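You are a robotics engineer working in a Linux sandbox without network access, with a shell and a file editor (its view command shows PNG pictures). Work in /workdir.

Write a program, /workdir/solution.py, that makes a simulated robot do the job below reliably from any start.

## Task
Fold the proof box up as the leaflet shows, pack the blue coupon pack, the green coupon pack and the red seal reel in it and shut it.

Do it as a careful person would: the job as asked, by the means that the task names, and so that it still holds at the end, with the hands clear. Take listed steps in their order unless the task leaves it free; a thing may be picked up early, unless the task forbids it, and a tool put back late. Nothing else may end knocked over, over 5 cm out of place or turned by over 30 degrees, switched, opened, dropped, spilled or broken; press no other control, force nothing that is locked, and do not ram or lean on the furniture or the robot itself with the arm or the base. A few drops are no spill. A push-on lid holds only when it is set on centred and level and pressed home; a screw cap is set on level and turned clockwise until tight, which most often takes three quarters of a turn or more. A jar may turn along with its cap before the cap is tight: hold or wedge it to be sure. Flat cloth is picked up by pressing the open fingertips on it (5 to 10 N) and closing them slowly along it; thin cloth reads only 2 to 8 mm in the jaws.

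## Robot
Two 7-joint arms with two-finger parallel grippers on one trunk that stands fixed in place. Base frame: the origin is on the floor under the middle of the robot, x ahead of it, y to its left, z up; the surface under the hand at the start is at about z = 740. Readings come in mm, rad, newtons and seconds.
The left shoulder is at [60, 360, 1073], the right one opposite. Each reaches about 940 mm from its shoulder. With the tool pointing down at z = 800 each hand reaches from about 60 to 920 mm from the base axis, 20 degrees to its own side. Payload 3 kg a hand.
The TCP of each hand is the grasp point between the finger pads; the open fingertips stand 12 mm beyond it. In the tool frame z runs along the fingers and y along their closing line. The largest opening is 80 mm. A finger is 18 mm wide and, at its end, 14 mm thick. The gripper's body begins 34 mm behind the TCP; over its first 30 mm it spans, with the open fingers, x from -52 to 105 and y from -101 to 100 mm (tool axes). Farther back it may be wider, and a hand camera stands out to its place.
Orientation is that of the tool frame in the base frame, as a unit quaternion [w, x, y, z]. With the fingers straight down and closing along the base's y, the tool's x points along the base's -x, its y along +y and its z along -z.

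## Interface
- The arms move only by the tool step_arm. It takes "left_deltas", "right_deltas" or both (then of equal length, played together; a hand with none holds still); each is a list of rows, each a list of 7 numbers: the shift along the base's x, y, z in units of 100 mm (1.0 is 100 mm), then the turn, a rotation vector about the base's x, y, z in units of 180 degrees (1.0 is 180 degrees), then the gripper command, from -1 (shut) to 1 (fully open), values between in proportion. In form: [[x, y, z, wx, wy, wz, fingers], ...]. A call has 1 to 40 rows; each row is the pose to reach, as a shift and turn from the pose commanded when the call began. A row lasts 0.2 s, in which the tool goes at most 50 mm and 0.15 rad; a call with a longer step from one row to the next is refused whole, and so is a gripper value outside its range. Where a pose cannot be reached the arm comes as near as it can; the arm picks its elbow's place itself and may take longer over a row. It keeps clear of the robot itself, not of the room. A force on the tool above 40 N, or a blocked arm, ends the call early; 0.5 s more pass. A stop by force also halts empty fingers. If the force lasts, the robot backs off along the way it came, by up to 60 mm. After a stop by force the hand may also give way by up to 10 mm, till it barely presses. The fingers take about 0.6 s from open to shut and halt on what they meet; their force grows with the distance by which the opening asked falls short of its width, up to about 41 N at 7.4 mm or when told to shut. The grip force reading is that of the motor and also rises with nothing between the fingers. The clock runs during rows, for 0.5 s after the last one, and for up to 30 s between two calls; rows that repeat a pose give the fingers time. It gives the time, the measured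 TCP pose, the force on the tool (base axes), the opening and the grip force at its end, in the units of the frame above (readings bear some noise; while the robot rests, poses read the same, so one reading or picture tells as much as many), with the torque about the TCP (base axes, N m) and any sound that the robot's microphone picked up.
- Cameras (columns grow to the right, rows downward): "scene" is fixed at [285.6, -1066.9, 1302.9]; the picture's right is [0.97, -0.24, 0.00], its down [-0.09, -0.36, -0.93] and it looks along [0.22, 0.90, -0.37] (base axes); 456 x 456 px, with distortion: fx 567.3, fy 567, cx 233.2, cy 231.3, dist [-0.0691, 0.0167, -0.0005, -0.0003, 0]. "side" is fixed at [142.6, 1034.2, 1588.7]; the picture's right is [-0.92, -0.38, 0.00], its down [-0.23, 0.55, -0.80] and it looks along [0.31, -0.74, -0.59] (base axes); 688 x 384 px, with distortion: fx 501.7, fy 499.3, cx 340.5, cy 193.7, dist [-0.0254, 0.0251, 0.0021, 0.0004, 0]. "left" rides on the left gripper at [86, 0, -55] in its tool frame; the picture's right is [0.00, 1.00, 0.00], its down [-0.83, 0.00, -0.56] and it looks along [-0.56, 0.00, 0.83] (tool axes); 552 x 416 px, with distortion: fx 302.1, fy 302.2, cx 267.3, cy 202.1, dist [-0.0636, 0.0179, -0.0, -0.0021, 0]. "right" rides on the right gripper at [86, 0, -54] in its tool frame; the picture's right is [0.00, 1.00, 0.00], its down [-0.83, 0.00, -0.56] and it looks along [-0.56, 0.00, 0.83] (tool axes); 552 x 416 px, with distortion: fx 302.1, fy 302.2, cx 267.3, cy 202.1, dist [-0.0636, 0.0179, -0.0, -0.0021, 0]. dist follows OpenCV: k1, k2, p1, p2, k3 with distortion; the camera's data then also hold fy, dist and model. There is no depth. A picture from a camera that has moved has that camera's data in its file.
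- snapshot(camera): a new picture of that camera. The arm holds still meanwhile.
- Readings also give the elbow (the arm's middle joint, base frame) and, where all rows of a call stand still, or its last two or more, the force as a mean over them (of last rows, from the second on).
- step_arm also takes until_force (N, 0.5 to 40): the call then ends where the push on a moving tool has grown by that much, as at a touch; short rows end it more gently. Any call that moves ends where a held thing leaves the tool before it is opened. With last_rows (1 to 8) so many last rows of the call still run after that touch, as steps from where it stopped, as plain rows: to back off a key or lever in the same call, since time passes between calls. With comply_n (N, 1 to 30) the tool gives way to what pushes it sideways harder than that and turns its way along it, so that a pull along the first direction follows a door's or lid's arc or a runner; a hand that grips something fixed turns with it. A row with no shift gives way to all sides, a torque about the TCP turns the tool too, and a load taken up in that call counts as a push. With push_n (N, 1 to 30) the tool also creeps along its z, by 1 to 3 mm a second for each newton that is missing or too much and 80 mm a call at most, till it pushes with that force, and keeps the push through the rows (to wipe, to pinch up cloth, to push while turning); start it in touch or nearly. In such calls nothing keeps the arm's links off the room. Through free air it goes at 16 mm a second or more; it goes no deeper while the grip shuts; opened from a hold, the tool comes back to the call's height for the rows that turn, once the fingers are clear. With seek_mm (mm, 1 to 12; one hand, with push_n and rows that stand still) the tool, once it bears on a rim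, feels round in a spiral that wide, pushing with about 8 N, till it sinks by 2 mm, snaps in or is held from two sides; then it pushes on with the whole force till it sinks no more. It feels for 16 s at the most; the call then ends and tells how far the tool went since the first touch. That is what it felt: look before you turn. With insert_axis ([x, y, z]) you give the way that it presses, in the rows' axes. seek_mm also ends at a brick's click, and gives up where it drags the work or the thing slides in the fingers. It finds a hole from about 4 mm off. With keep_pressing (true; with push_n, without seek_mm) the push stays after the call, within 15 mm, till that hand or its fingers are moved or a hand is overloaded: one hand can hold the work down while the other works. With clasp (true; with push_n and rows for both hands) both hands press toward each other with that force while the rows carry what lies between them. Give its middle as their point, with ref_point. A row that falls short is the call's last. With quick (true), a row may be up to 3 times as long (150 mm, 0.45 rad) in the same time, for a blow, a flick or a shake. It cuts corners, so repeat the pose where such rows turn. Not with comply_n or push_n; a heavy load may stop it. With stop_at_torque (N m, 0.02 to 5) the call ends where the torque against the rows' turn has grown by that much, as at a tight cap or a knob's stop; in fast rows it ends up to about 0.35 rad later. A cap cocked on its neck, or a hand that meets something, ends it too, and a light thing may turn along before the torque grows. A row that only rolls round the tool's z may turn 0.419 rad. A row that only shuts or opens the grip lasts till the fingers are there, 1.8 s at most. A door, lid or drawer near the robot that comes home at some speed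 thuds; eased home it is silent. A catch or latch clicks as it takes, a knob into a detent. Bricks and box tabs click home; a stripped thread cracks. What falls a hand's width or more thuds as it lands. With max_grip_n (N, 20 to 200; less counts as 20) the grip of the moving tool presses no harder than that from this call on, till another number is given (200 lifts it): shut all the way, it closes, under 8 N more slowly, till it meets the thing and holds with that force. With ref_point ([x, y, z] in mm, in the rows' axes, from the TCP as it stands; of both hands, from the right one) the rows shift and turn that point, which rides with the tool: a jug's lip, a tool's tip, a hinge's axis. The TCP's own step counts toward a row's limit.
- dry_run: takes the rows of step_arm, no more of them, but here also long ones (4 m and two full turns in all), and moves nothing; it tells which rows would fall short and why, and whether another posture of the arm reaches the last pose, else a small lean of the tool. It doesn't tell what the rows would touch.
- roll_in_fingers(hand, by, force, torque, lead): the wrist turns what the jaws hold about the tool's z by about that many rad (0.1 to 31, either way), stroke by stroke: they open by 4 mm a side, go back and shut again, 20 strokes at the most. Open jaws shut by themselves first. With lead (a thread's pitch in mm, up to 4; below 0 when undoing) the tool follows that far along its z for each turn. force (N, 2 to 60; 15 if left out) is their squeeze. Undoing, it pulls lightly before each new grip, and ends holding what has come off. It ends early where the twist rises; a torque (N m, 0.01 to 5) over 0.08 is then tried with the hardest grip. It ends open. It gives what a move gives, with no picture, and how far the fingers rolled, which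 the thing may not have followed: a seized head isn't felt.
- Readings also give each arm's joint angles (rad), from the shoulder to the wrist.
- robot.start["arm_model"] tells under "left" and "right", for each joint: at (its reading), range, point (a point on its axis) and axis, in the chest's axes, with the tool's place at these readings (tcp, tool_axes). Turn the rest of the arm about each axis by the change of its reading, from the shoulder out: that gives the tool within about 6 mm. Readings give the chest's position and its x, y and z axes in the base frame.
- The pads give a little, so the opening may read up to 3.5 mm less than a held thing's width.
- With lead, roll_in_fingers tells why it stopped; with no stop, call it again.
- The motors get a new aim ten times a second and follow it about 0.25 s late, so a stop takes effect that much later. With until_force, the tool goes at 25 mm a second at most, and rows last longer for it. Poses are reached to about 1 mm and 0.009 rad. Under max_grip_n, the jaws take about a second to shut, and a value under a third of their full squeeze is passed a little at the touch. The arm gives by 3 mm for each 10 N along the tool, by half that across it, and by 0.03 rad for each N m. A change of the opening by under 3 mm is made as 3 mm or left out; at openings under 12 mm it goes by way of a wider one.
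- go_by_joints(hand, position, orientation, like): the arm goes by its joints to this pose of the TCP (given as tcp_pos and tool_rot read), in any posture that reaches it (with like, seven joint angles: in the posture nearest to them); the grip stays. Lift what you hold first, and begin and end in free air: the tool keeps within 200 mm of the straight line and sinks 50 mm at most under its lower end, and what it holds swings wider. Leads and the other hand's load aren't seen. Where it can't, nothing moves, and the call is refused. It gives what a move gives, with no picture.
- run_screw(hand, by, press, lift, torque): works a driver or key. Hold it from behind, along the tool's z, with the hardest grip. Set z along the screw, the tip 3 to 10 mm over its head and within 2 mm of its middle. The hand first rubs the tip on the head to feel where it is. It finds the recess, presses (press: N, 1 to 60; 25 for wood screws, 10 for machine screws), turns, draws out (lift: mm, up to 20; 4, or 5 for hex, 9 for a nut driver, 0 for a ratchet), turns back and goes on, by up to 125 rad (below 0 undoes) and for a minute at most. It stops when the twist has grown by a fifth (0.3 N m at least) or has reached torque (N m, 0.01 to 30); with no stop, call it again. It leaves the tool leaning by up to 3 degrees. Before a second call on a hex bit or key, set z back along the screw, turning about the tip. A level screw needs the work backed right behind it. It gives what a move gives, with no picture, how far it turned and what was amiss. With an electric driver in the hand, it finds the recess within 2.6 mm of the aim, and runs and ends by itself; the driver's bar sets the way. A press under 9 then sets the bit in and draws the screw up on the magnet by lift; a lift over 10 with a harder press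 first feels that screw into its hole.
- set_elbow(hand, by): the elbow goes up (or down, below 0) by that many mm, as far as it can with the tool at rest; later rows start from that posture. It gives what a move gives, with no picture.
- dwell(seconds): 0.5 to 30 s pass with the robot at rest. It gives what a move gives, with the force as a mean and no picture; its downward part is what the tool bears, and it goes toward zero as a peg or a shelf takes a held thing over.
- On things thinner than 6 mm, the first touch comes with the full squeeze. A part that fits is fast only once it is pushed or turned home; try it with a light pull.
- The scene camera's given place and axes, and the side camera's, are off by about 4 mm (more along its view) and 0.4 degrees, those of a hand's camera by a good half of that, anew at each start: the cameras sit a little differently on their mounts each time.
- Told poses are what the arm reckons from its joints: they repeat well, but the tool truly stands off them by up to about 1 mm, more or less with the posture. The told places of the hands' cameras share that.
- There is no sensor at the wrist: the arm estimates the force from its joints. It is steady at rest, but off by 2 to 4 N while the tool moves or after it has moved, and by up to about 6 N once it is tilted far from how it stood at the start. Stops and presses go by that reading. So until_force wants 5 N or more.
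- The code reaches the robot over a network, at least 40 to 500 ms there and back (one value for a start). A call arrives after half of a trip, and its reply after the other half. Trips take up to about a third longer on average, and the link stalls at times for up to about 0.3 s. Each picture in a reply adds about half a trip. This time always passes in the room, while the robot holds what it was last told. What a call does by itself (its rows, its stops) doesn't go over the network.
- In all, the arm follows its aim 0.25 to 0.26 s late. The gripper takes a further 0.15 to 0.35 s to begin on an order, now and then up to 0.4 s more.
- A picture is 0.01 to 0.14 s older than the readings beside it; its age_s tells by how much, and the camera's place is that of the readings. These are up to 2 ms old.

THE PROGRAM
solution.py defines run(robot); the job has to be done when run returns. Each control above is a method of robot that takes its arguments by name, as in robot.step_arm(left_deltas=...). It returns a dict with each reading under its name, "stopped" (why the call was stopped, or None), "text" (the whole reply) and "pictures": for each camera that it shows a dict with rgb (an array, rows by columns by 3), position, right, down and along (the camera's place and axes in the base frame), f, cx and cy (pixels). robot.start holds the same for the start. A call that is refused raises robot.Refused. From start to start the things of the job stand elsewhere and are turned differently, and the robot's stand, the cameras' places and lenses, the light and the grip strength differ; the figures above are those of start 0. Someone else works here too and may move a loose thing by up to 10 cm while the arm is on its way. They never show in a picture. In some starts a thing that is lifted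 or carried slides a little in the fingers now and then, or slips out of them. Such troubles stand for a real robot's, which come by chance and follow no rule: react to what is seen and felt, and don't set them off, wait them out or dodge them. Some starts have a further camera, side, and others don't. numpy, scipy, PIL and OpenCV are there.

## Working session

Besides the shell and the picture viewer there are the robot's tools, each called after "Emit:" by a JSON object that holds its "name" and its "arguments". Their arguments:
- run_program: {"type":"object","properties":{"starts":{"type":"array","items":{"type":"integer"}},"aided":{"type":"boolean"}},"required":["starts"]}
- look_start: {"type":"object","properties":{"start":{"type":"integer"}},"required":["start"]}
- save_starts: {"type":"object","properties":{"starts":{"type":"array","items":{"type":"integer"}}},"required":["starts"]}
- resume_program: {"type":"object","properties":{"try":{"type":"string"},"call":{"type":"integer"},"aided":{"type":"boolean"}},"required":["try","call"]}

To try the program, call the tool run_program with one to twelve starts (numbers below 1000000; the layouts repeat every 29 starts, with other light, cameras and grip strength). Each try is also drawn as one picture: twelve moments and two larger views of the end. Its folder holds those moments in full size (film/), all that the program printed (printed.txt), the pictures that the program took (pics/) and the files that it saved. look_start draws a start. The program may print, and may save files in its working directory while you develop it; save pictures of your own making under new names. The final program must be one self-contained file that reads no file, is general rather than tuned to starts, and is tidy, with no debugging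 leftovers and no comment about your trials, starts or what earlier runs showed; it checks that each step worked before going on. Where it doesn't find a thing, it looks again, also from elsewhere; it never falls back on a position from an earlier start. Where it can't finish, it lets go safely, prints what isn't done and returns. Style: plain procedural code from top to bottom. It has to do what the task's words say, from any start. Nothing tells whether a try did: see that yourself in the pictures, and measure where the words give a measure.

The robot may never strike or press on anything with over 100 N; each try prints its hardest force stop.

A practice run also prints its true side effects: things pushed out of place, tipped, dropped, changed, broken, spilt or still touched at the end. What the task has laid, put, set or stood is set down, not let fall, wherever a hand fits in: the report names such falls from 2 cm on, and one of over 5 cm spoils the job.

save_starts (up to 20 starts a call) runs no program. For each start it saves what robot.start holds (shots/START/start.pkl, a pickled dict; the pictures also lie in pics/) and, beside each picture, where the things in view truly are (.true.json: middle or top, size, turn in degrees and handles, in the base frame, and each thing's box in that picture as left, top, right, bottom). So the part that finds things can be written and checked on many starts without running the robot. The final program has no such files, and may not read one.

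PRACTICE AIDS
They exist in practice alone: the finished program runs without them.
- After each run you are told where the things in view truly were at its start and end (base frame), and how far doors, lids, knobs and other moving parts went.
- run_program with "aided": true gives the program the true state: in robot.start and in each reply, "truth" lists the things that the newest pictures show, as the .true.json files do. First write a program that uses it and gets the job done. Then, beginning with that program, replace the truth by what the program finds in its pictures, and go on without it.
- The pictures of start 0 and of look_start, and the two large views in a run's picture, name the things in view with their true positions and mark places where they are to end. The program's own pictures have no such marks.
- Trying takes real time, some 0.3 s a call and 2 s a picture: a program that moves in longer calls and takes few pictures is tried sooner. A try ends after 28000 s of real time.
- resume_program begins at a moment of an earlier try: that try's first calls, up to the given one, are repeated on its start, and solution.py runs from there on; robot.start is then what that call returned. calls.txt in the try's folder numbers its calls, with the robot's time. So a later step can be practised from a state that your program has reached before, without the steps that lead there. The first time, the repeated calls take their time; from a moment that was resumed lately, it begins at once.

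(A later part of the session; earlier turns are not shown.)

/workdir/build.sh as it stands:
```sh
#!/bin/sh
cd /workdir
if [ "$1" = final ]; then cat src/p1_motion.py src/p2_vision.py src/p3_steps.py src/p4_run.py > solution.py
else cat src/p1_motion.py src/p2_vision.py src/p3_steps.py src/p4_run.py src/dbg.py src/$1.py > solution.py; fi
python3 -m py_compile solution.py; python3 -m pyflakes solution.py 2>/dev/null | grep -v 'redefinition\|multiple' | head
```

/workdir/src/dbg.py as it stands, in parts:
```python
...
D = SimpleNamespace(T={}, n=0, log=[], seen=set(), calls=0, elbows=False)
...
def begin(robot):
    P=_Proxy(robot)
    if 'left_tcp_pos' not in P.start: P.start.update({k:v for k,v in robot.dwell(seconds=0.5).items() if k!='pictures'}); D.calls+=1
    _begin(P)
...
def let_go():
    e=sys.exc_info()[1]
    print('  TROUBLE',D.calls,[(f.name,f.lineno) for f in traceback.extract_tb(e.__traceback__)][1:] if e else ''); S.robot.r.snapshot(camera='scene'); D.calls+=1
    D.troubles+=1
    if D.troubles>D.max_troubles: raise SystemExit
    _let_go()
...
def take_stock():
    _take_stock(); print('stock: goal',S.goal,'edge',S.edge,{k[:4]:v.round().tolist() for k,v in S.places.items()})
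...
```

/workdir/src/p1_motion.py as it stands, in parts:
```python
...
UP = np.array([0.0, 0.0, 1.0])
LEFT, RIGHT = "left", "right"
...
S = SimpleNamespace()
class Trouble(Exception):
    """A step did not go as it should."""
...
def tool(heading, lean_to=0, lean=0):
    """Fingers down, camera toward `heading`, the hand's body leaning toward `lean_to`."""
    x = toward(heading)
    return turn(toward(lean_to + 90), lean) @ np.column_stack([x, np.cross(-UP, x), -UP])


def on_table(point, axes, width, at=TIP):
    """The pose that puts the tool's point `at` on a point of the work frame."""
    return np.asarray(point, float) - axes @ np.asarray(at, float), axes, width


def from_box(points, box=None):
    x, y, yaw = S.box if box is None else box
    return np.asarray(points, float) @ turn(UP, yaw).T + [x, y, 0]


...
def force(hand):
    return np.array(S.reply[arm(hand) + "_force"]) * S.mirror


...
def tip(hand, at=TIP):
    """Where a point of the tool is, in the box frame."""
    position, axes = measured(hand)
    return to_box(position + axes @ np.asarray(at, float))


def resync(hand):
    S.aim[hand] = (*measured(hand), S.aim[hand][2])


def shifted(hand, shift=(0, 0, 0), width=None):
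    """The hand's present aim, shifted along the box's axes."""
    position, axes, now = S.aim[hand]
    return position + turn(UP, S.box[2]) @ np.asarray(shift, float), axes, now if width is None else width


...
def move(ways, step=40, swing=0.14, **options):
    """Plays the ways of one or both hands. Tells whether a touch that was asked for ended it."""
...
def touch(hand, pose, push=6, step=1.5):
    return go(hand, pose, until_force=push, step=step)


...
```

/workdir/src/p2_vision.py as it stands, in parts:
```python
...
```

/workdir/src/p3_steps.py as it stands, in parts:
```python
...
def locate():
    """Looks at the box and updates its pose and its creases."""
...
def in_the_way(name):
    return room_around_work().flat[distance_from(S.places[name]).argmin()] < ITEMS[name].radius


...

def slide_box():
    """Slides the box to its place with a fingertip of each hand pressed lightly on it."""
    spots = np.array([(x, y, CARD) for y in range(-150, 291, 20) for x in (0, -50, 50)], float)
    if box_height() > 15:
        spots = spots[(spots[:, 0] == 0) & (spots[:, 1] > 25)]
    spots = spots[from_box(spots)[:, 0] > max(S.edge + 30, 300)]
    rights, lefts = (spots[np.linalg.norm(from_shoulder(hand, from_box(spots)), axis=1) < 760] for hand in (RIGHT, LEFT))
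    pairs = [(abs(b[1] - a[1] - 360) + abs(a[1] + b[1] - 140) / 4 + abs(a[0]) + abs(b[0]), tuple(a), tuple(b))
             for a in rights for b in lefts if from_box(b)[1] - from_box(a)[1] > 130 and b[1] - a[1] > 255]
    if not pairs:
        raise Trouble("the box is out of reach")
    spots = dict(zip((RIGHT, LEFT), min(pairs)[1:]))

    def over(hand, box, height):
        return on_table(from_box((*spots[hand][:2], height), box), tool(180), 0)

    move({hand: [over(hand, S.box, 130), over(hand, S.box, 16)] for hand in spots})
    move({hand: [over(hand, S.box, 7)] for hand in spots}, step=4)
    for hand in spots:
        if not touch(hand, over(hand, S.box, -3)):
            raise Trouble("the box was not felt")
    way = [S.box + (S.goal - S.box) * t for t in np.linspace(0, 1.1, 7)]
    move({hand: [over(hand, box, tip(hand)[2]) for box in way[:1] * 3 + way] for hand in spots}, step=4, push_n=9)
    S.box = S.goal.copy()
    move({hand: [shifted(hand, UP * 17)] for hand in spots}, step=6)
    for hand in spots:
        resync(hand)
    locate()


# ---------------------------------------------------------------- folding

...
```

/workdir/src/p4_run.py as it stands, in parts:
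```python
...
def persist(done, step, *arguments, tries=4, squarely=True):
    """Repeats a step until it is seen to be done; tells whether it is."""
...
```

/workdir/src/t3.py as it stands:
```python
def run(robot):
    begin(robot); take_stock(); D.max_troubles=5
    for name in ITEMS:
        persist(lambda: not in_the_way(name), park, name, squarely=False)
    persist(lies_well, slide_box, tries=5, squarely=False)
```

```bash
cd /workdir; cat src/p2_vision.py
```

```text
# ---------------------------------------------------------------- the blank

CARD = 3.0


def both(outline):
    """An outline that is symmetric about the box's Y axis, from its half at X > 0."""
    return outline + [(-x, y) for x, y in reversed(outline)]


def panels_of_blank():
    """name: (parent, point on the crease, direction away from the crease, convex outline when flat)"""
    panels = {
        "bottom": (None, (0, 0), 0, both([(91.5, -86.5), (91.5, 86.5)])),
        "front wall": ("bottom", (0, -86.5), 270, both([(91.5, -134.5), (91.5, -86.5)])),
        "wall top": ("front wall", (0, -134.5), 270, both([(88, -141.3), (88, -134.5)])),
        "inner wall": ("wall top", (0, -141.3), 270, both([(85.5, -187.3), (88.3, -141.3)])),
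        "back wall": ("bottom", (0, 86.5), 90, both([(91.5, 86.5), (91.5, 134.5)])),
        "lid": ("back wall", (0, 134.5), 90, both([(87, 134.5), (87, 297.7)])),
        "flap": ("lid", (0, 297.7), 90, both([(82, 297.7), (70, 336.5)])),
    }
    for name, sign in (("near", -1), ("far", 1)):
        out = 90 - 90 * sign
        half = {
            "side": ("bottom", (91.5, 0), out, [(91.5, -83), (139.5, -83), (139.5, 83), (91.5, 83)]),
            "front ear": (name + " side", (115, -83), 270,
                          [(94, -83), (94, -143), (127, -143), (137.5, -125), (137.5, -83)]),
            "back ear": (name + " side", (115, 83), 90,
                         [(94, 83), (94, 137.3), (127, 137.3), (137.5, 121), (137.5, 83)]),
            "wing": ("lid", (87, 0), out,
                     [(87, 138), (102, 147), (115, 161.5), (124, 179), (127, 192), (127, 275), (87, 290.5)]),
            "tab": ("inner wall", (0, -186.5), 270, [(31, -186.5), (34, -190.3), (66, -190.3), (69, -186.5)]),
        }
        for part, (parent, (x, y), away, outline) in half.items():
            panels[f"{name} {part}"] = (parent, (sign * x, y), away, [(sign * u, v) for u, v in outline])
    return panels


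PANELS = panels_of_blank()
PRISMS = {name: np.array([(x, y, z) for z in (0, CARD) for x, y in panel[3]], float) for name, panel in PANELS.items()}


def fold_up(box, angles):
    """For each panel the rotation and shift from the flat blank to where it is in the work frame."""
    placed = {"bottom": (turn(UP, box[2]), np.array([box[0], box[1], 0.0]))}
    for name, (parent, (x, y), away, _) in PANELS.items():
        if parent:
            rotation, shift = placed[parent]
            crease = np.array([x, y, CARD / 2])
            bent = rotation @ turn(toward(away - 90), angles[name]) if angles[name] else rotation
            placed[name] = (bent, shift + rotation @ crease - bent @ crease)
    return placed


# ---------------------------------------------------------------- pictures

def view_from(shot, camera, hand_pose):
    view = SimpleNamespace(camera=camera, rgb=np.asarray(shot["rgb"], np.float32),
                           position=(np.array(shot["position"]) - UP * TABLE_Z) * S.mirror,
                           axes=np.array([shot["right"], shot["down"], shot["along"]]) * S.mirror,
                           focal=np.array([shot["f"], shot.get("fy", shot["f"])]),
                           centre=np.array([shot["cx"], shot["cy"]]), lens=shot.get("dist", [0] * 5))
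    position, axes, width = hand_pose
    view.clear = np.ones(view.rgb.shape[:2], np.uint8)
    for sign in (-1, 1):
        finger = [(x, sign * (width / 2 + y), z) for x, y, z in
                  ((10, -1, 12), (10, 15, 12), (-10, -1, 12), (-10, -1, -8), (-18, 8, -36), (12, 16, -8), (12, 38, -30))]
        corners = pixels(view, position + np.array(finger) @ axes.T)
        cv2.fillConvexPoly(view.clear, cv2.convexHull(np.int32(corners)), 0)
    view.clear = cv2.erode(view.clear, np.ones((15, 15), np.uint8))
    return view


def look(hand):
    camera = arm(hand)
    view = view_from(S.robot.snapshot(camera=camera)["pictures"][camera], camera, (*measured(hand), opening(hand)))
    if camera not in S.grey:
        S.grey[camera] = commonest_tint(view)
    return coloured(view)


def commonest_tint(view):
    """The tint of the bare table, which is grey, in this camera."""
    rgb = cv2.blur(view.rgb, (5, 5))[view.clear > 0] + 2
    tints = np.log(rgb[:, [0, 2]] / rgb[:, [1]])
    counts = np.histogram2d(*tints.T, bins=61, range=[[-0.305, 0.305]] * 2)[0]
    red, blue = np.unravel_index(cv2.GaussianBlur(counts, (0, 0), 1.5).argmax(), counts.shape)
    return np.exp(np.array([red - 30, 0, blue - 30], np.float32) / 100)


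def coloured(view):
    """Adds the colours as logarithms, free of the camera's tint, and how far each pixel is brown card."""
    view.log = np.log(cv2.GaussianBlur(view.rgb, (0, 0), 0.7) / S.grey[view.camera] + 2)
    red, green, blue = np.moveaxis(view.log, -1, 0)
    view.card = np.clip((red - blue - 0.12) / 0.3, 0, 1) * (red - green < 0.55)
    return view


def pinhole(view, points, mount=None):
    """Where points of the work frame fall in the camera, at unit depth."""
    mount = S.mount[view.camera] if mount is None else mount
    seen = (np.asarray(points, float) - view.position) @ view.axes.T
    seen = seen + mount[:3] + np.cross(np.radians(mount[3:]), seen)
    return seen[..., :2] / np.maximum(seen[..., 2:], 1.0)


def through_lens(view, flat):
    k1, k2, p1, p2, k3 = view.lens
    x, y = np.moveaxis(np.clip(flat, -1.5, 1.5), -1, 0)
    r2 = x * x + y * y
    gain = 1 + k1 * r2 + k2 * r2 ** 2 + k3 * r2 ** 3
    bent = [x * gain + 2 * p1 * x * y + p2 * (r2 + 2 * x * x), y * gain + p1 * (r2 + 2 * y * y) + 2 * p2 * x * y]
    return np.stack(bent, -1) * view.focal + view.centre


def pixels(view, points):
    return through_lens(view, pinhole(view, points))


def sample(image, at):
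    at = np.float32(at)
    return cv2.remap(image, at[..., 0], at[..., 1], cv2.INTER_LINEAR)


def grid(xs, ys, z):
    return np.stack(np.broadcast_arrays(xs[:, None], ys[None, :], z), -1)


def from_above(views, points, layer):
    """The mean of a layer of the views at a grid of points; NaN where none of them sees the point."""
    total, count = 0.0, 0.0
    for view in views:
        at = pixels(view, points)
        seen = sample(np.float32(view.clear), at) > 0.99
        total = total + sample(np.float32(layer(view)), at) * seen
        count = count + seen
    return np.where(count > 0, total / np.maximum(count, 1), np.nan)


# ---------------------------------------------------------------- finding the box

def search_box(views, angles, near=None):
    """The box's rough pose, near a given one or anywhere before the robot, by matching its outline from above."""
    cell, half = 5.0, 75
    xs, ys = np.arange(100, 1000, cell), np.arange(-800, 800, cell)
    points = grid(xs, ys, CARD)
    card = from_above(views, points, lambda view: view.card)
    card = np.pad(np.float32(np.nan_to_num(2 * card - 1)), half)
    middle, spread = ((550, 0, 0), (300, 380, 180)) if near is None else (near, (160, 160, 45))
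    allowed = np.uint8(np.all(abs(points[..., :2] - middle[:2]) < spread[:2], axis=-1))
    best = (-np.inf, None)
    for yaw in middle[2] + np.arange(-spread[2], spread[2], 3):
        shape = np.zeros((2 * half + 1,) * 2, np.float32)
        for name, (rotation, shift) in fold_up((0, 0, yaw), angles).items():
            corners = (PRISMS[name] @ rotation.T + shift)[:, [1, 0]] / cell + half
            cv2.fillConvexPoly(shape, cv2.convexHull(np.int32(corners * 16)), 1, shift=4)
        rim = cv2.dilate(shape, np.ones((9, 9), np.uint8)) - shape
        pattern = shape / shape.sum() - rim / rim.sum()
        _, score, _, (j, i) = cv2.minMaxLoc(cv2.matchTemplate(card, pattern, cv2.TM_CCORR), allowed)
        best = max(best, (score, np.array([xs[i], ys[j], yaw], float)), key=lambda found: found[0])
    return best[1] if best[0] > 0.8 else None


def outline_of(view, placed):
    """The panels' outlines in the camera, and the mask that they fill at `scale` pixels a unit."""
    scale, middle = 300, 400
    mask, hulls = np.zeros((2 * middle, 2 * middle), np.uint8), {}
    for name, (rotation, shift) in placed.items():
        flat = np.clip(pinhole(view, PRISMS[name] @ rotation.T + shift), -20, 20)
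        order = cv2.convexHull(np.float32(flat), returnPoints=False).ravel()
        hulls[name] = (order, flat)
        cv2.fillConvexPoly(mask, np.int32((flat[order] * scale + middle) * 16), 1, shift=4)
    return hulls, lambda flat: sample(mask, flat * scale + middle)


def edges_seen(view, placed, reach):
    """Points on the box's outline, each with the card's edge found within `reach` pixels of it."""
    hulls, covered = outline_of(view, placed)
    names, points, normals = [], [], []
    for name, (order, flat) in hulls.items():
        for a, b in zip(order, np.roll(order, -1)):
            along = flat[b] - flat[a]
            count = min(int(np.linalg.norm(along) * view.focal[0] / 6), 60)
            for t in (np.arange(count) + 0.5) / max(count, 1):
                names.append(name)
                points.append(PRISMS[name][a] * (1 - t) + PRISMS[name][b] * t)
                normals.append(np.array([along[1], -along[0]]) / np.linalg.norm(along))
    names, points, normals = np.array(names), np.array(points), np.array(normals)
    flat = pinhole(view, place_points(names, points, placed))
    offsets = np.arange(-reach - 4, reach + 4.1, 0.5)
    lines = flat[:, None] + normals[:, None] * offsets[:, None] / view.focal[0]
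    at = through_lens(view, lines)
    close = abs(offsets) <= 5
    usable = ~covered(lines)[:, (offsets >= 2) & close].any(1) & sample(view.clear, at)[:, close].all(1)
    card = sample(view.card, at)
    kernel = np.concatenate([np.ones(8), [0], -np.ones(8)]) / 8
    drop = np.lib.stride_tricks.sliding_window_view(card, 17, axis=1) @ kernel
    peak = (drop - 0.15 * abs(offsets[8:-8]) / reach).argmax(1)
    rows = np.arange(len(peak))
    window = card[rows[:, None], peak[:, None] + np.arange(17)]
    found = usable & (drop[rows, peak] > 0.55) & (peak > 0) & (peak < drop.shape[1] - 1)
    offset = offsets[peak] - 0.25 + 0.5 * window.sum(1)
    target = flat + normals * offset[:, None] / view.focal[0]
    return SimpleNamespace(view=view, names=names[found], points=points[found], normals=normals[found],
                           target=target[found], expected=usable.sum())


def place_points(names, points, placed):
    result = np.empty_like(points)
    for name in np.unique(names):
        rotation, shift = placed[name]
        result[names == name] = points[names == name] @ rotation.T + shift
    return result


def misses(edges, placed, mount=None):
    flat = pinhole(edges.view, place_points(edges.names, edges.points, placed), mount)
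    return ((flat - edges.target) * edges.normals).sum(1) * edges.view.focal[0]


def fit_box(views, box, angles, loose=(), calibrate=False):
    """Fits the box's pose and its `loose` creases to the views, and if asked the cameras' mounts.

    Gives the pose, the angles and the share of the outline that was found where it should be.
    """
    cameras = sorted({view.camera for view in views}) if calibrate else []
    guess = np.concatenate([box, [angles[name] for name in loose], np.zeros(6 * len(cameras))])
    spread = np.array([100, 100, 100] + [6] * len(loose) + [0.5, 0.5, 0.7, 0.05, 0.05, 0.05] * len(cameras))

    def unpack(values):
        mounts = dict(zip(cameras, values[3 + len(loose):].reshape(-1, 6)))
        return values[:3], {**angles, **dict(zip(loose, values[3:]))}, mounts

    def residuals(values, softness):
        pose, bends, mounts = unpack(values)
        placed = fold_up(pose, bends)
        errors = np.concatenate([misses(edges, placed, mounts.get(edges.view.camera)) for edges in found])
        errors = np.sign(errors) * softness * np.sqrt(np.log1p((errors / softness) ** 2))
        return np.concatenate([errors, (values - guess) / spread])

    values = guess
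    for reach in (22, 10, 4):
        placed = fold_up(*unpack(values)[:2])
        found = [edges_seen(view, placed, reach) for view in views]
        if sum(len(edges.names) for edges in found) < 30:
            return box, angles, 0.0
        values = least_squares(residuals, values, args=(reach / 4,), x_scale=np.minimum(spread, 1), max_nfev=12).x
        S.mount.update(unpack(values)[2])
    pose, bends, _ = unpack(values)
    good = sum((abs(misses(edges, fold_up(pose, bends))) < 2).sum() for edges in found)
    return pose, bends, good / sum(edges.expected for edges in found)


def likeliest(views, choices):
    """Of several settings for some creases, the one whose outline agrees best with the views."""
    across = np.stack(np.meshgrid(np.arange(-1, 1, 0.008), np.arange(-0.7, 0.7, 0.008)), -1)
    scores = np.array([-0.2 * sum(abs(S.angles[name] - angle) for name, angle in choice.items()) for choice in choices])
    for view in views:
        at = through_lens(view, across)
        evidence = (2 * sample(view.card, at) - 1) * sample(view.clear, at)
        for i, choice in enumerate(choices):
            covered = outline_of(view, fold_up(S.box, {**S.angles, **choice}))[1]
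            scores[i] += (evidence * covered(across)).sum()
    return choices[scores.argmax()]


# ---------------------------------------------------------------- finding the other things

ITEMS = {"blue coupon pack": SimpleNamespace(channel=2, width=48, radius=54, seat=(27, 41)),
         "green coupon pack": SimpleNamespace(channel=1, width=48, radius=54, seat=(27, -26)),
         "red seal reel": SimpleNamespace(channel=0, width=52, radius=27, seat=(-53, 0))}
ITEM_HEIGHT = 21.5
CELL = 4.0
XS, YS = np.arange(160, 960, CELL), np.arange(-760, 760, CELL)


def colour_of(view, name):
    """How far each pixel has the item's colour, from 0 to 1."""
    red, green, blue = np.moveaxis(view.log, -1, 0)
    lead = (red - green - 0.2, np.minimum(green - red, 3 * (green - blue)), np.minimum(blue - red, 2 * (blue - green)))
    return np.clip((lead[ITEMS[name].channel] - 0.15) / 0.3, 0, 1)


def warmth(view):
    return view.log[..., 0] - view.log[..., 2]


def search_item(views, name):
    """The item's rough place: a patch of its colour and size that is not part of something larger."""
    points = grid(XS, YS, ITEM_HEIGHT)
    maps = np.nan_to_num([from_above([view], points, lambda v: colour_of(v, name)) for view in views])
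    grey = abs(from_above(views, points, warmth)) < 0.1
    joined = cv2.morphologyEx(np.uint8(maps.max(0) > 0.6), cv2.MORPH_CLOSE, np.ones((5, 5), np.uint8))
    count, labels, stats, _ = cv2.connectedComponentsWithStats(joined)
    best = (0, None)
    for label in range(1, count):
        area = stats[label, cv2.CC_STAT_AREA] * CELL ** 2
        if 400 < area < 6500:
            weight = maps.sum(0) * (labels == label)
            middle = (points[..., :2] * weight[..., None]).sum((0, 1)) / weight.sum()
            ring = abs(np.linalg.norm(points[..., :2] - middle, axis=-1) - 75) < 15
            surround = max(grey[ring].mean(), float(np.all(abs(to_box([*middle, 0])[:2] - (0, 110)) < (130, 230))))
            best = max(best, (surround * min(area, 1500), middle), key=lambda found: found[0])
    return best[1] if best[0] > 200 else None


def table_edge(views):
    """How far ahead the table begins: where the picture brightens along its whole width."""
    light = from_above(views, grid(XS[XS < 560], YS[abs(YS) < 480], 0), lambda view: view.log[..., 1])
    light = np.nan_to_num(light[4:] - light[:-4])
    step = np.median(light, axis=1)
    peaks = [i for i in range(1, len(step) - 1) if step[i] > max(0.1, 0.2 * step.max()) and step[i] >= step[i - 1:i + 2].max()]
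    if not peaks:
        raise Trouble("the table's edge was not found")
    return XS[peaks[-1] + 2]


def footprint(box, x_half, y_from, y_to):
    """Each cell's distance from a rectangle in the box frame."""
    x, y, _ = np.moveaxis(to_box(grid(XS, YS, 0), box), -1, 0)
    return np.hypot(np.maximum(abs(x) - x_half, 0), np.maximum(np.maximum(y_from - y, y - y_to), 0))


def distance_from(place):
    return np.linalg.norm(grid(XS, YS, 0)[..., :2] - place, axis=-1)


def clutter(views):
    """The cells of the table that are taken up by things that have no part in the job."""
    taken = ~(abs(from_above(views, grid(XS, YS, 0), warmth)) < 0.1)
    taken &= (footprint(S.box, 140, -191, 337) > 10) & (XS[:, None] > S.edge + 10)
    for name, place in S.places.items():
        taken &= distance_from(place) > ITEMS[name].radius + 25
    return cv2.morphologyEx(np.uint8(taken), cv2.MORPH_OPEN, np.ones((5, 5), np.uint8)) > 0
```

```bash
cd /workdir; ls runs | tail -12; cat runs/071_start23/printed.txt; cat dev/m.py; cat runs/071_start23/calls.txt | cut -c1-220 | tail -40
```

```text
065_start22
066_start10
066_start23
066_start27
067_start27
068_start27
069_start27
070_start27
071_start17
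071_start23
071_start27
071_start3
#12 take_stock/take_stock: [ 379.5 -129.1   -9.7] err [ 0.1  1.4 -0. ] |  | TRUE 
stock: goal [ 400 -114    0] edge 244.0 {'blue': [338.0, 335.0], 'gree': [331.0, 476.0], 'red ': [489.0, -343.0]}
  #15 sight red  [ 491.  -343.3] 45 err (array([1. , 0.7]), 751, -61)
  #31 [51] persist/slide_box stopped in row 7 (right hand): the force on the tool passed its limit at 40 N (the readings are from ('l', [421.0, 119.0, 755.0], [2.5, 0.8, -1.3]) ('r', [365.0, -237.0, 755.0], [-1.0, -1.2, 0.8])
slide box: stopped in row 7 (right hand): the force on the tool passed its limit at 40 N (the readings are from after the stop); the commanded pose is now the measured one
  TROUBLE 31 [('slide_box', 817), ('move', 171)]
#40 persist: [ 379.6 -127.7   -9.3] err [-0.3  1.3  0. ] |  | TRUE 
  #45 [77] persist/slide_box stopped in row 8 (right hand): the force on the tool passed its limit at 40 N (the readings are from ('l', [419.0, 121.0, 755.0], [0.7, 1.5, 0.7]) ('r', [368.0, -234.0, 755.0], [0.5, -0.8, -1.2])
slide box: stopped in row 8 (right hand): the force on the tool passed its limit at 40 N (the readings are from after the stop); the commanded pose is now the measured one
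  TROUBLE 45 [('slide_box', 817), ('move', 171)]
  #53 go_by_joints right 
#55 persist: [ 380.  -126.2   -8.5] err [-0.2  1.1  0. ] |  | TRUE 
  #60 [102] persist/slide_box stopped in row 7 (right hand): the force on the tool passed its limit at 40 N (the readings are from ('l', [416.0, 122.0, 755.0], [-0.6, 0.5, -0.2]) ('r', [368.0, -234.0, 755.0], [-0.3, -1.9, -0.8])
slide box: stopped in row 7 (right hand): the force on the tool passed its limit at 40 N (the readings are from after the stop); the commanded pose is now the measured one
  TROUBLE 60 [('slide_box', 817), ('move', 171)]
#69 persist: [ 379.2 -125.6   -8.2] err [-0.2  1.2  0. ] |  | TRUE 
  #74 [126] persist/slide_box stopped in row 8 (right hand): the force on the tool passed its limit at 40 N (the readings are from ('l', [414.0, 123.0, 755.0], [1.3, -0.6, -0.6]) ('r', [370.0, -232.0, 756.0], [-1.9, 0.4, -0.1])
slide box: stopped in row 8 (right hand): the force on the tool passed its limit at 40 N (the readings are from after the stop); the commanded pose is now the measured one
  TROUBLE 74 [('slide_box', 817), ('move', 171)]
#83 persist: [ 379.3 -123.6   -7.9] err [-0.3  1.3 -0.1] |  | TRUE 
  #88 [150] persist/slide_box stopped in row 7 (right hand): the force on the tool passed its limit at 40 N (the readings are from ('l', [414.0, 124.0, 755.0], [1.3, 0.7, -0.8]) ('r', [368.0, -231.0, 755.0], [1.2, -2.0, -0.2])
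slide box: stopped in row 7 (right hand): the force on the tool passed its limit at 40 N (the readings are from after the stop); the commanded pose is now the measured one
  TROUBLE 88 [('slide_box', 817), ('move', 171)]
  #96 go_by_joints right 
#98 persist: [ 379.9 -122.9   -7.6] err [-0.3  1.4  0.1] |  | TRUE 
import sys,glob,cv2,numpy as np,os
# usage: m.py cols scale spec...   spec = RUN[_start]:idx,a-b,...
cols=int(sys.argv[1]); sc=float(sys.argv[2]); fs=[]
for spec in sys.argv[3:]:
    r,idx=spec.split(':')
    if r=='last': ds=sorted(glob.glob('runs/*'))[-1:]
    elif '_' in r: a,b=r.split('_'); ds=glob.glob(f'runs/{int(a):03d}_start{b}')
    else: ds=sorted(glob.glob(f'runs/{int(r):03d}_*'))
    for d in ds:
        allf=sorted((f for f in glob.glob(d+'/pics/*.png') if not os.path.basename(f).startswith('000')),key=lambda f:int(os.path.basename(f).split('_')[0]))
        for a in idx.split(','):
            if a[0]=='c': fs+=glob.glob(d+f'/pics/{int(a[1:]):03d}_*.png')
            elif a[0]=='f': fs.append(sorted(glob.glob(d+'/film/*'))[int(a[1:])])
            elif '..' in a: i,j=a.split('..'); fs+=allf[int(i) if i else None:int(j) if j else None]
            else: fs.append(allf[int(a)])
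ims=[]
for f in fs:
    im=cv2.imread(f)
    if '_left' in f or '_right' in f: im=im[::-1,::-1]
    im=np.clip(im*min(2.0,125/max(1,np.median(im))),0,255).astype(np.uint8)
    im=cv2.resize(im,None,fx=sc,fy=sc,interpolation=cv2.INTER_CUBIC if sc>1 else cv2.INTER_AREA)
    cv2.putText(im,f.split('/')[1].split('start')[1]+':'+os.path.basename(f)[:-4],(4,16),0,0.5,(0,255,255),2); ims.append(im)
H=max(i.shape[0] for i in ims); Wd=max(i.shape[1] for i in ims)
rows=(len(ims)+cols-1)//cols
o=np.zeros((rows*H,cols*Wd,3),np.uint8)
for k,i in enumerate(ims): o[k//cols*H:k//cols*H+i.shape[0],k%cols*Wd:k%cols*Wd+i.shape[1]]=i
cv2.imwrite('dev/a.png',o); print(o.shape,len(ims))
59 100.2 s step_arm
60 102.5 s step_arm
61 103.0 s snapshot
62 104.9 s step_arm
63 106.8 s step_arm
64 108.7 s step_arm
65 110.7 s step_arm
66 112.6 s step_arm
67 114.8 s step_arm
68 115.2 s snapshot
69 115.9 s snapshot
70 118.8 s step_arm
71 120.3 s step_arm
72 122.1 s step_arm
73 123.9 s step_arm
74 126.4 s step_arm
75 126.8 s snapshot
76 128.9 s step_arm
77 130.8 s step_arm
78 132.6 s step_arm
79 134.5 s step_arm
80 136.5 s step_arm
81 138.2 s step_arm
82 138.6 s snapshot
83 139.3 s snapshot
84 142.1 s step_arm
85 143.6 s step_arm
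86 145.6 s step_arm
87 147.5 s step_arm
88 149.8 s step_arm
89 150.2 s snapshot
90 152.3 s step_arm
91 154.3 s step_arm
92 156.2 s step_arm
93 158.2 s step_arm
94 160.9 s step_arm
95 163.9 s step_arm
96 165.5 s go_by_joints
97 165.9 s snapshot
98 166.6 s snapshot
```

```bash
cd /workdir; nproc; free -g | head -2
python3 - <<'E'
import re
s=open('src/p3_steps.py').read()
i=s.index('def slide_box'); j=s.index('# ---------------------------------------------------------------- folding')
f=s[i:j].replace('step=4, push_n=9','step=STEP, push_n=PUSH').replace('def slide_box():','def slide_box(STEP,PUSH):')
open('src/t3.py','w').write(f+'''
def run(robot):
    begin(robot); take_stock(); D.max_troubles=50
    for name in ITEMS:
        persist(lambda: not in_the_way(name), park, name, squarely=False)
    a,b=S.goal.copy(),S.box.copy()
    for step,push in ((2,9),(2,14),(2,5),(1.2,9),(3,9)):
        for goal in (a,b):
            S.goal=goal.copy(); was=S.box.copy()
            try: slide_box(step,push); ok='ok'
            except Trouble as t: let_go(); locate(); ok='STOP'
            print('VARIANT',step,push,ok,'asked',goal-was,'got',S.box-was)
''')
E
./build.sh t3
```

```text
2
               total        used        free      shared  buff/cache   available
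Mem:               3           0           3           0           0           3
```

Emit:
{"name": "run_program", "arguments": {"starts": [23], "aided": true}}

```text
start 23: the program ran to its end; ended at 253 s after 147 calls; force stops 5, the hardest at 40 N; side effects: none; picture: runs/072_start23/film.png
truly, at the start (base frame, mm): proof box middle [379.0, -131.0, 741.0], turned -10.0 degrees; blue coupon pack middle [337.0, 336.0, 750.0], turned -132.0 degrees; proof box inside top [380.0, -129.0, 743.0], turned -10.0 degrees; green coupon pack middle [329.0, 477.0, 750.0], turned -114.0 degrees; red seal reel middle [490.0, -344.0, 751.0], turned -74.0 degrees; proof box right front ear middle [474.0, -261.0, 741.0], turned to -0.0 degrees (shut 90.0, open 0.0); leaflet middle [682.0, 134.0, 873.0], turned -83.0 degrees; proof box right side middle [493.0, -150.0, 741.0], turned to 0.0 degrees (shut 90.0, open 0.0); proof box lid flap middle [433.0, 182.0, 741.0], turned to 0.0 degrees (shut 90.0, open 0.0); proof box front wall middle [361.0, -240.0, 741.0], turned to -0.0 degrees (shut 90.0, open 0.0); proof box wall top middle [356.0, -267.0, 741.0], turned to -0.0 degrees (shut 90.0, open 0.0); proof box inner wall middle [352.0, -293.0, 741.0], turned to 0.0 degrees (shut 90.0, open 0.0); proof box right back ear middle [512.0, -41.0, 741.0], turned to 0.0 degrees (shut 90.0, open 0.0); proof box lid middle [416.0, 83.0, 741.0], turned to 0.0 degrees (shut 90.0, open 0.0); proof box right lid wing middle [521.0, 68.0, 741.0], turned to 0.0 degrees (shut 90.0, open 0.0); proof box back wall middle [398.0, -21.0, 741.0], turned to -0.0 degrees (shut 90.0, open 0.0)
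truly, at the end (base frame, mm): proof box middle [380.0, -129.0, 742.0], turned -9.0 degrees; blue coupon pack middle [337.0, 336.0, 750.0], turned -132.0 degrees; proof box inside top [381.0, -128.0, 743.0], turned -9.0 degrees; green coupon pack middle [329.0, 477.0, 750.0], turned -114.0 degrees; red seal reel middle [485.0, -400.0, 751.0], turned -68.0 degrees; proof box lid middle [415.0, 84.0, 741.0], turned to 0.0 degrees (shut 90.0, open 0.0); proof box front wall middle [362.0, -239.0, 742.0], turned to -0.0 degrees (shut 90.0, open 0.0); proof box right side middle [494.0, -148.0, 742.0], turned to 0.0 degrees (shut 90.0, open 0.0); proof box lid flap middle [432.0, 184.0, 742.0], turned to 0.1 degrees (shut 90.0, open 0.0); proof box left lid wing middle [312.0, 104.0, 742.0], turned to 0.1 degrees (shut 90.0, open 0.0); proof box wall top middle [358.0, -266.0, 742.0], turned to 0.9 degrees (shut 90.0, open 0.0); proof box right front ear middle [476.0, -259.0, 742.0], turned to 0.1 degrees (shut 90.0, open 0.0); proof box back wall middle [398.0, -20.0, 742.0], turned to -0.0 degrees (shut 90.0, open 0.0); proof box right lid wing middle [520.0, 70.0, 742.0], turned to 0.1 degrees (shut 90.0, open 0.0); proof box inner wall middle [354.0, -292.0, 742.0], turned to -0.0 degrees (shut 90.0, open 0.0); proof box left side middle [266.0, -111.0, 742.0], turned to 0.0 degrees (shut 90.0, open 0.0)
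truly, parts that move: proof box right front ear turns from 90 (shut) to 0 (open) degrees: -0 at the start, -0 to 0.1 on the way, 0.1 at the end; proof box right side turns from 90 (shut) to 0 (open) degrees: 0 at the start, 0 to 0 on the way, 0 at the end; proof box lid flap turns from 90 (shut) to 0 (open) degrees: 0 at the start, 0 to 0.1 on the way, 0.1 at the end; proof box front wall turns from 90 (shut) to 0 (open) degrees: -0 at the start, -0 to -0 on the way, -0 at the end; proof box wall top turns from 90 (shut) to 0 (open) degrees: -0 at the start, -0 to 0.9 on the way, 0.9 at the end; proof box inner wall turns from 90 (shut) to 0 (open) degrees: 0 at the start, 0 to 0 on the way, -0 at the end; proof box right back ear turns from 90 (shut) to 0 (open) degrees: 0 at the start, 0 to 0 on the way, 0 at the end; proof box lid turns from 90 (shut) to 0 (open) degrees: 0 at the start, 0 to 0.2 on the way, 0 at the end
2.7, 0.3, -0.5]) ('r', [365.0, -237.0, 756.0], [-1.8, -1.2, -0.3])
  TROUBLE 31 [('slide_box', 1432), ('move', 171)]
#40 locate: [ 381.  -128.6   -9.4] err [-0.   1.2  0.1] |  | TRUE 
VARIANT 2 9 STOP asked [20.5 15.1  9.8] got [1.6 0.5 0.4]
#50 slide_box: [ 380.4 -128.7   -9.4] err [-0.2  1.2  0. ] |  | TRUE 
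VARIANT 2 9 ok asked [-1.6 -0.5 -0.4] got [-0.6 -0.1 -0. ]
  #55 [93] slide_box stopped in row 10 (right hand): the force on the tool passed its limit at 40 N (the readings are fro ('l', [421.0, 119.0, 756.0], [2.4, -0.1, -1.4]) ('r', [369.0, -236.0, 755.0], [0.2, -0.6, 0.4])
  TROUBLE 55 [('slide_box', 1432), ('move', 171)]
#64 locate: [ 381.8 -127.3   -8.8] err [-0.3  0.8  0.1] |  | TRUE 
VARIANT 2 14 STOP asked [19.6 14.7  9.4] got [1.4 1.4 0.7]
#74 slide_box: [ 379.  -129.2   -9.5] err [ 0.   1.5 -0. ] |  | TRUE 
VARIANT 2 14 ok asked [-2.3 -1.8 -1. ] got [-2.7 -1.9 -0.7]
  #79 [136] slide_box stopped in row 16 (right hand): the force on the tool passed its limit at 40 N (the readings are fro ('l', [413.0, 126.0, 755.0], [-1.2, 0.1, 0.8]) ('r', [379.0, -232.0, 755.0], [-0.8, -0.3, -0.5])
  TROUBLE 79 [('slide_box', 1432), ('move', 171)]
  #87 go_by_joints right 
#89 locate: [ 383.2 -122.3   -6.9] err [0.  1.5 0. ] |  | TRUE 
VARIANT 2 5 STOP asked [21.  15.2  9.5] got [4.2 6.9 2.6]
#99 slide_box: [ 380.1 -128.7   -9.4] err [-0.1  1.2  0. ] |  | TRUE 
VARIANT 2 5 ok asked [-3.7 -6.8 -2.9] got [-3.1 -6.4 -2.5]
  #104 [181] slide_box stopped in row 14 (right hand): the force on the tool passed its limit at 40 N (the readings are fro ('l', [418.0, 120.0, 755.0], [1.6, 1.5, 0.3]) ('r', [369.0, -235.0, 755.0], [-0.7, -0.6, -0.6])
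  TROUBLE 104 [('slide_box', 1432), ('move', 171)]
#113 locate: [ 382.1 -126.7   -8.3] err [-0.3  1.2 -0.1] |  | TRUE 
VARIANT 1.2 9 STOP asked [19.9 14.7  9.4] got [2.  2.  1.1]
#123 slide_box: [ 379.9 -128.4   -9.3] err [-0.1  1.2  0. ] |  | TRUE 
VARIANT 1.2 9 ok asked [-2.7 -2.4 -1.5] got [-2.2 -1.7 -1. ]
  #128 [222] slide_box stopped in row 9 (right hand): the force on the tool passed its limit at 40 N (the readings are from ('l', [419.0, 121.0, 755.0], [0.1, -0.5, -2.0]) ('r', [369.0, -234.0, 755.0], [0.3, -0.3, 0.8])
  TROUBLE 128 [('slide_box', 1432), ('move', 171)]
#137 locate: [ 382.2 -124.9   -8.3] err [-0.2  1.4  0.1] |  | TRUE 
VARIANT 3 9 STOP asked [20.1 14.4  9.3] got [2.3 3.5 0.9]
#147 slide_box: [ 380.2 -127.9   -9.3] err [-0.1  1.4 -0. ] |  | TRUE 
VARIANT 3 9 ok asked [-2.8 -4.2 -1.4] got [-2.1 -3.  -0.9]
```

```bash
cd /workdir; ls runs/072_start23/pics | head -40; python3 dev/m.py 3 1.0 72_23:6,7,0,1,f3,f-1
```

```text
000_left.json
000_left.png
000_right.json
000_right.png
000_scene.json
000_scene.png
000_side.json
000_side.png
002_left.json
002_left.png
003_right.json
003_right.png
006_left.json
006_left.png
007_right.json
007_right.png
009_left.json
009_left.png
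010_right.json
010_right.png
013_left.json
013_left.png
014_right.json
014_right.png
018_right.json
018_right.png
020_right.json
020_right.png
040_scene.json
040_scene.png
049_left.json
049_left.png
050_right.json
050_right.png
062_left.json
062_left.png
063_right.json
063_right.png
071_scene.json
071_scene.png
(832, 1920, 3) 6
```

View /workdir/dev/a.png

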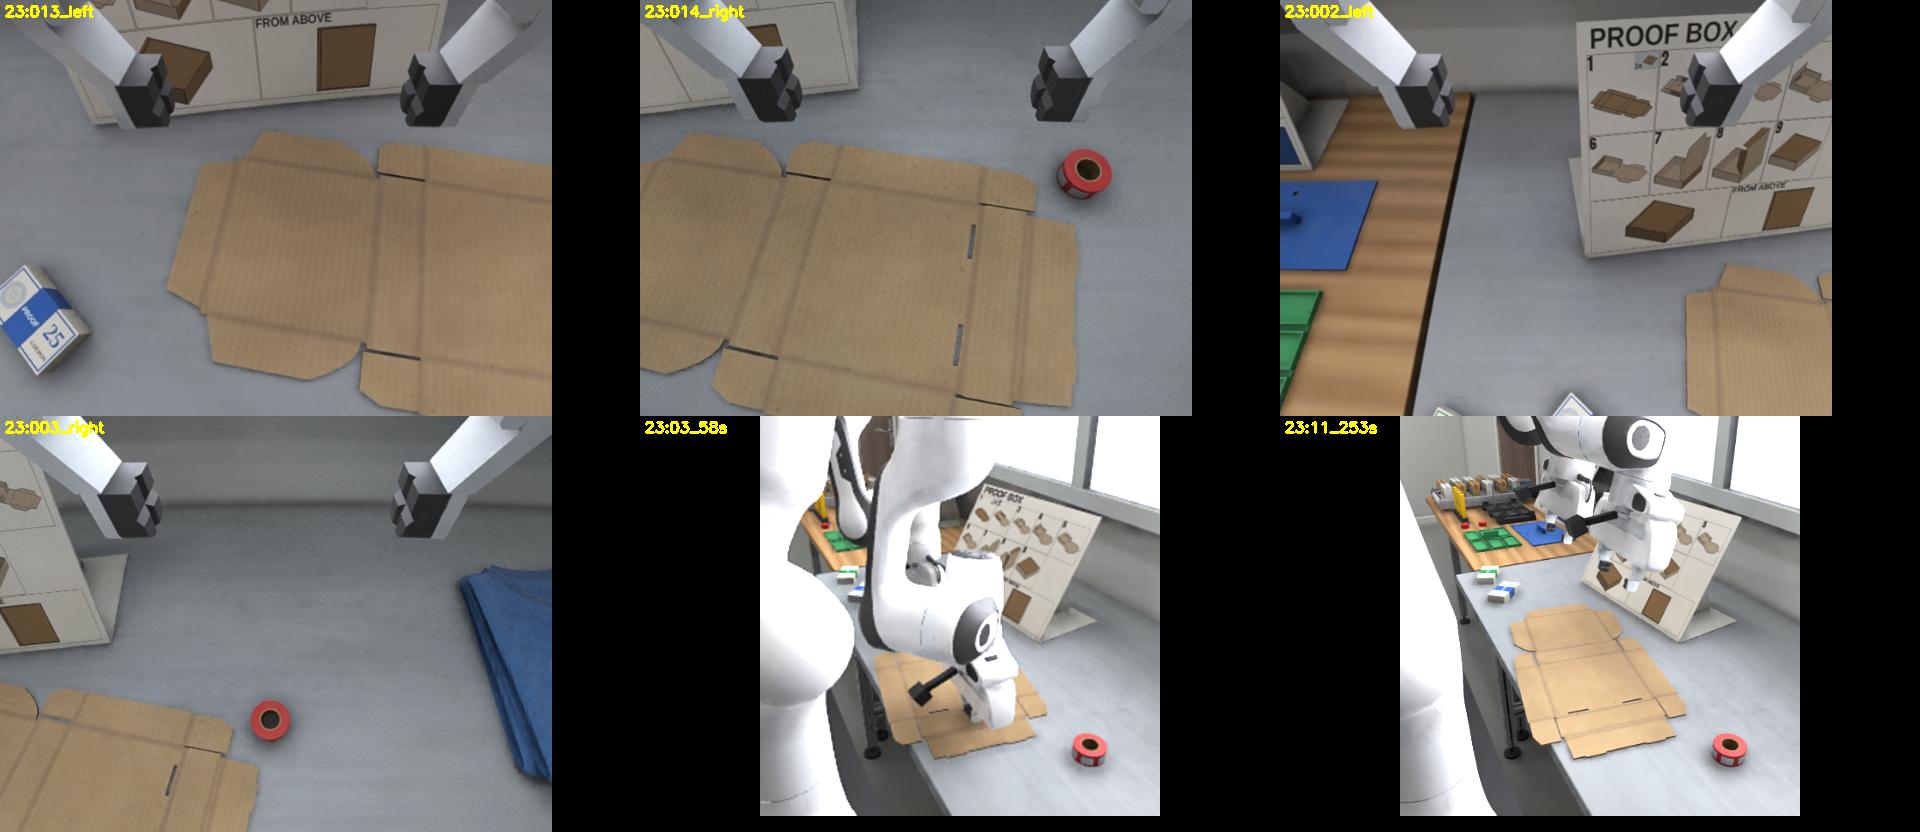

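```bash
cd /workdir; cat > src/t3.py <<'E'
def _slide(spots,lean=0,step=3,push=9,parts=1):
    def over(hand, box, height):
        return on_table(from_box((*spots[hand][:2], height), box), tool(180,0,lean), 0, (-9*(lean>0),0,12))
    move({hand: [over(hand, S.box, 130), over(hand, S.box, 16)] for hand in spots})
    move({hand: [over(hand, S.box, 7)] for hand in spots}, step=4)
    for hand in spots:
        if not touch(hand, over(hand, S.box, -3)):
            raise Trouble("the box was not felt")
    print('   joints',np.round(S.reply['right_joint angles'],2).tolist(), tip(RIGHT), tip(LEFT))
    way = [S.box + (S.goal - S.box) * t for t in np.linspace(0, 1.1, 7)]
    z={h:tip(h,(-9*(lean>0),0,12))[2] for h in spots}
    try:
        if parts==1: move({hand: [over(hand, box, z[hand]) for box in way[:1] * 3 + way] for hand in spots}, step=step, push_n=push)
        else:
            for t in np.linspace(0,0.5,9):
                move({hand: [over(hand, S.box+(S.goal-S.box)*t, 0.5)]*2 for hand in spots}, step=step)
                print('    ',round(t,2),np.round(S.reply['right_joint angles'],2).tolist(),force(RIGHT),force(LEFT),tip(RIGHT))
    finally: print('   joints',np.round(S.reply['right_joint angles'],2).tolist())
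    S.box = S.goal.copy() if parts==1 else S.box+(S.goal-S.box)*0.3
    move({hand: [shifted(hand, UP * 17)] for hand in spots}, step=6)
    for hand in spots:
        resync(hand)
    locate()
def run(robot):
    begin(robot); take_stock(); D.max_troubles=50
    for name in ITEMS:
        persist(lambda: not in_the_way(name), park, name, squarely=False)
    a,b=S.goal.copy(),S.box.copy()
    for kw in (dict(spots={RIGHT:(0,-110),LEFT:(0,250)},parts=2),dict(spots={RIGHT:(0,-110),LEFT:(0,250)},lean=15),dict(spots={RIGHT:(50,-50),LEFT:(0,270)}),dict(spots={RIGHT:(0,-30),LEFT:(0,270)})):
        for goal in (a,b):
            S.goal=goal.copy(); was=S.box.copy()
            try: _slide(**(kw if goal is a else dict(spots=kw['spots']))); ok='ok'
            except Trouble as t: let_go(); locate(); ok='STOP'
            print('VARIANT',kw,ok,'asked',goal-was,'got',S.box-was)
E
./build.sh t3
```

```text
(no output)
```

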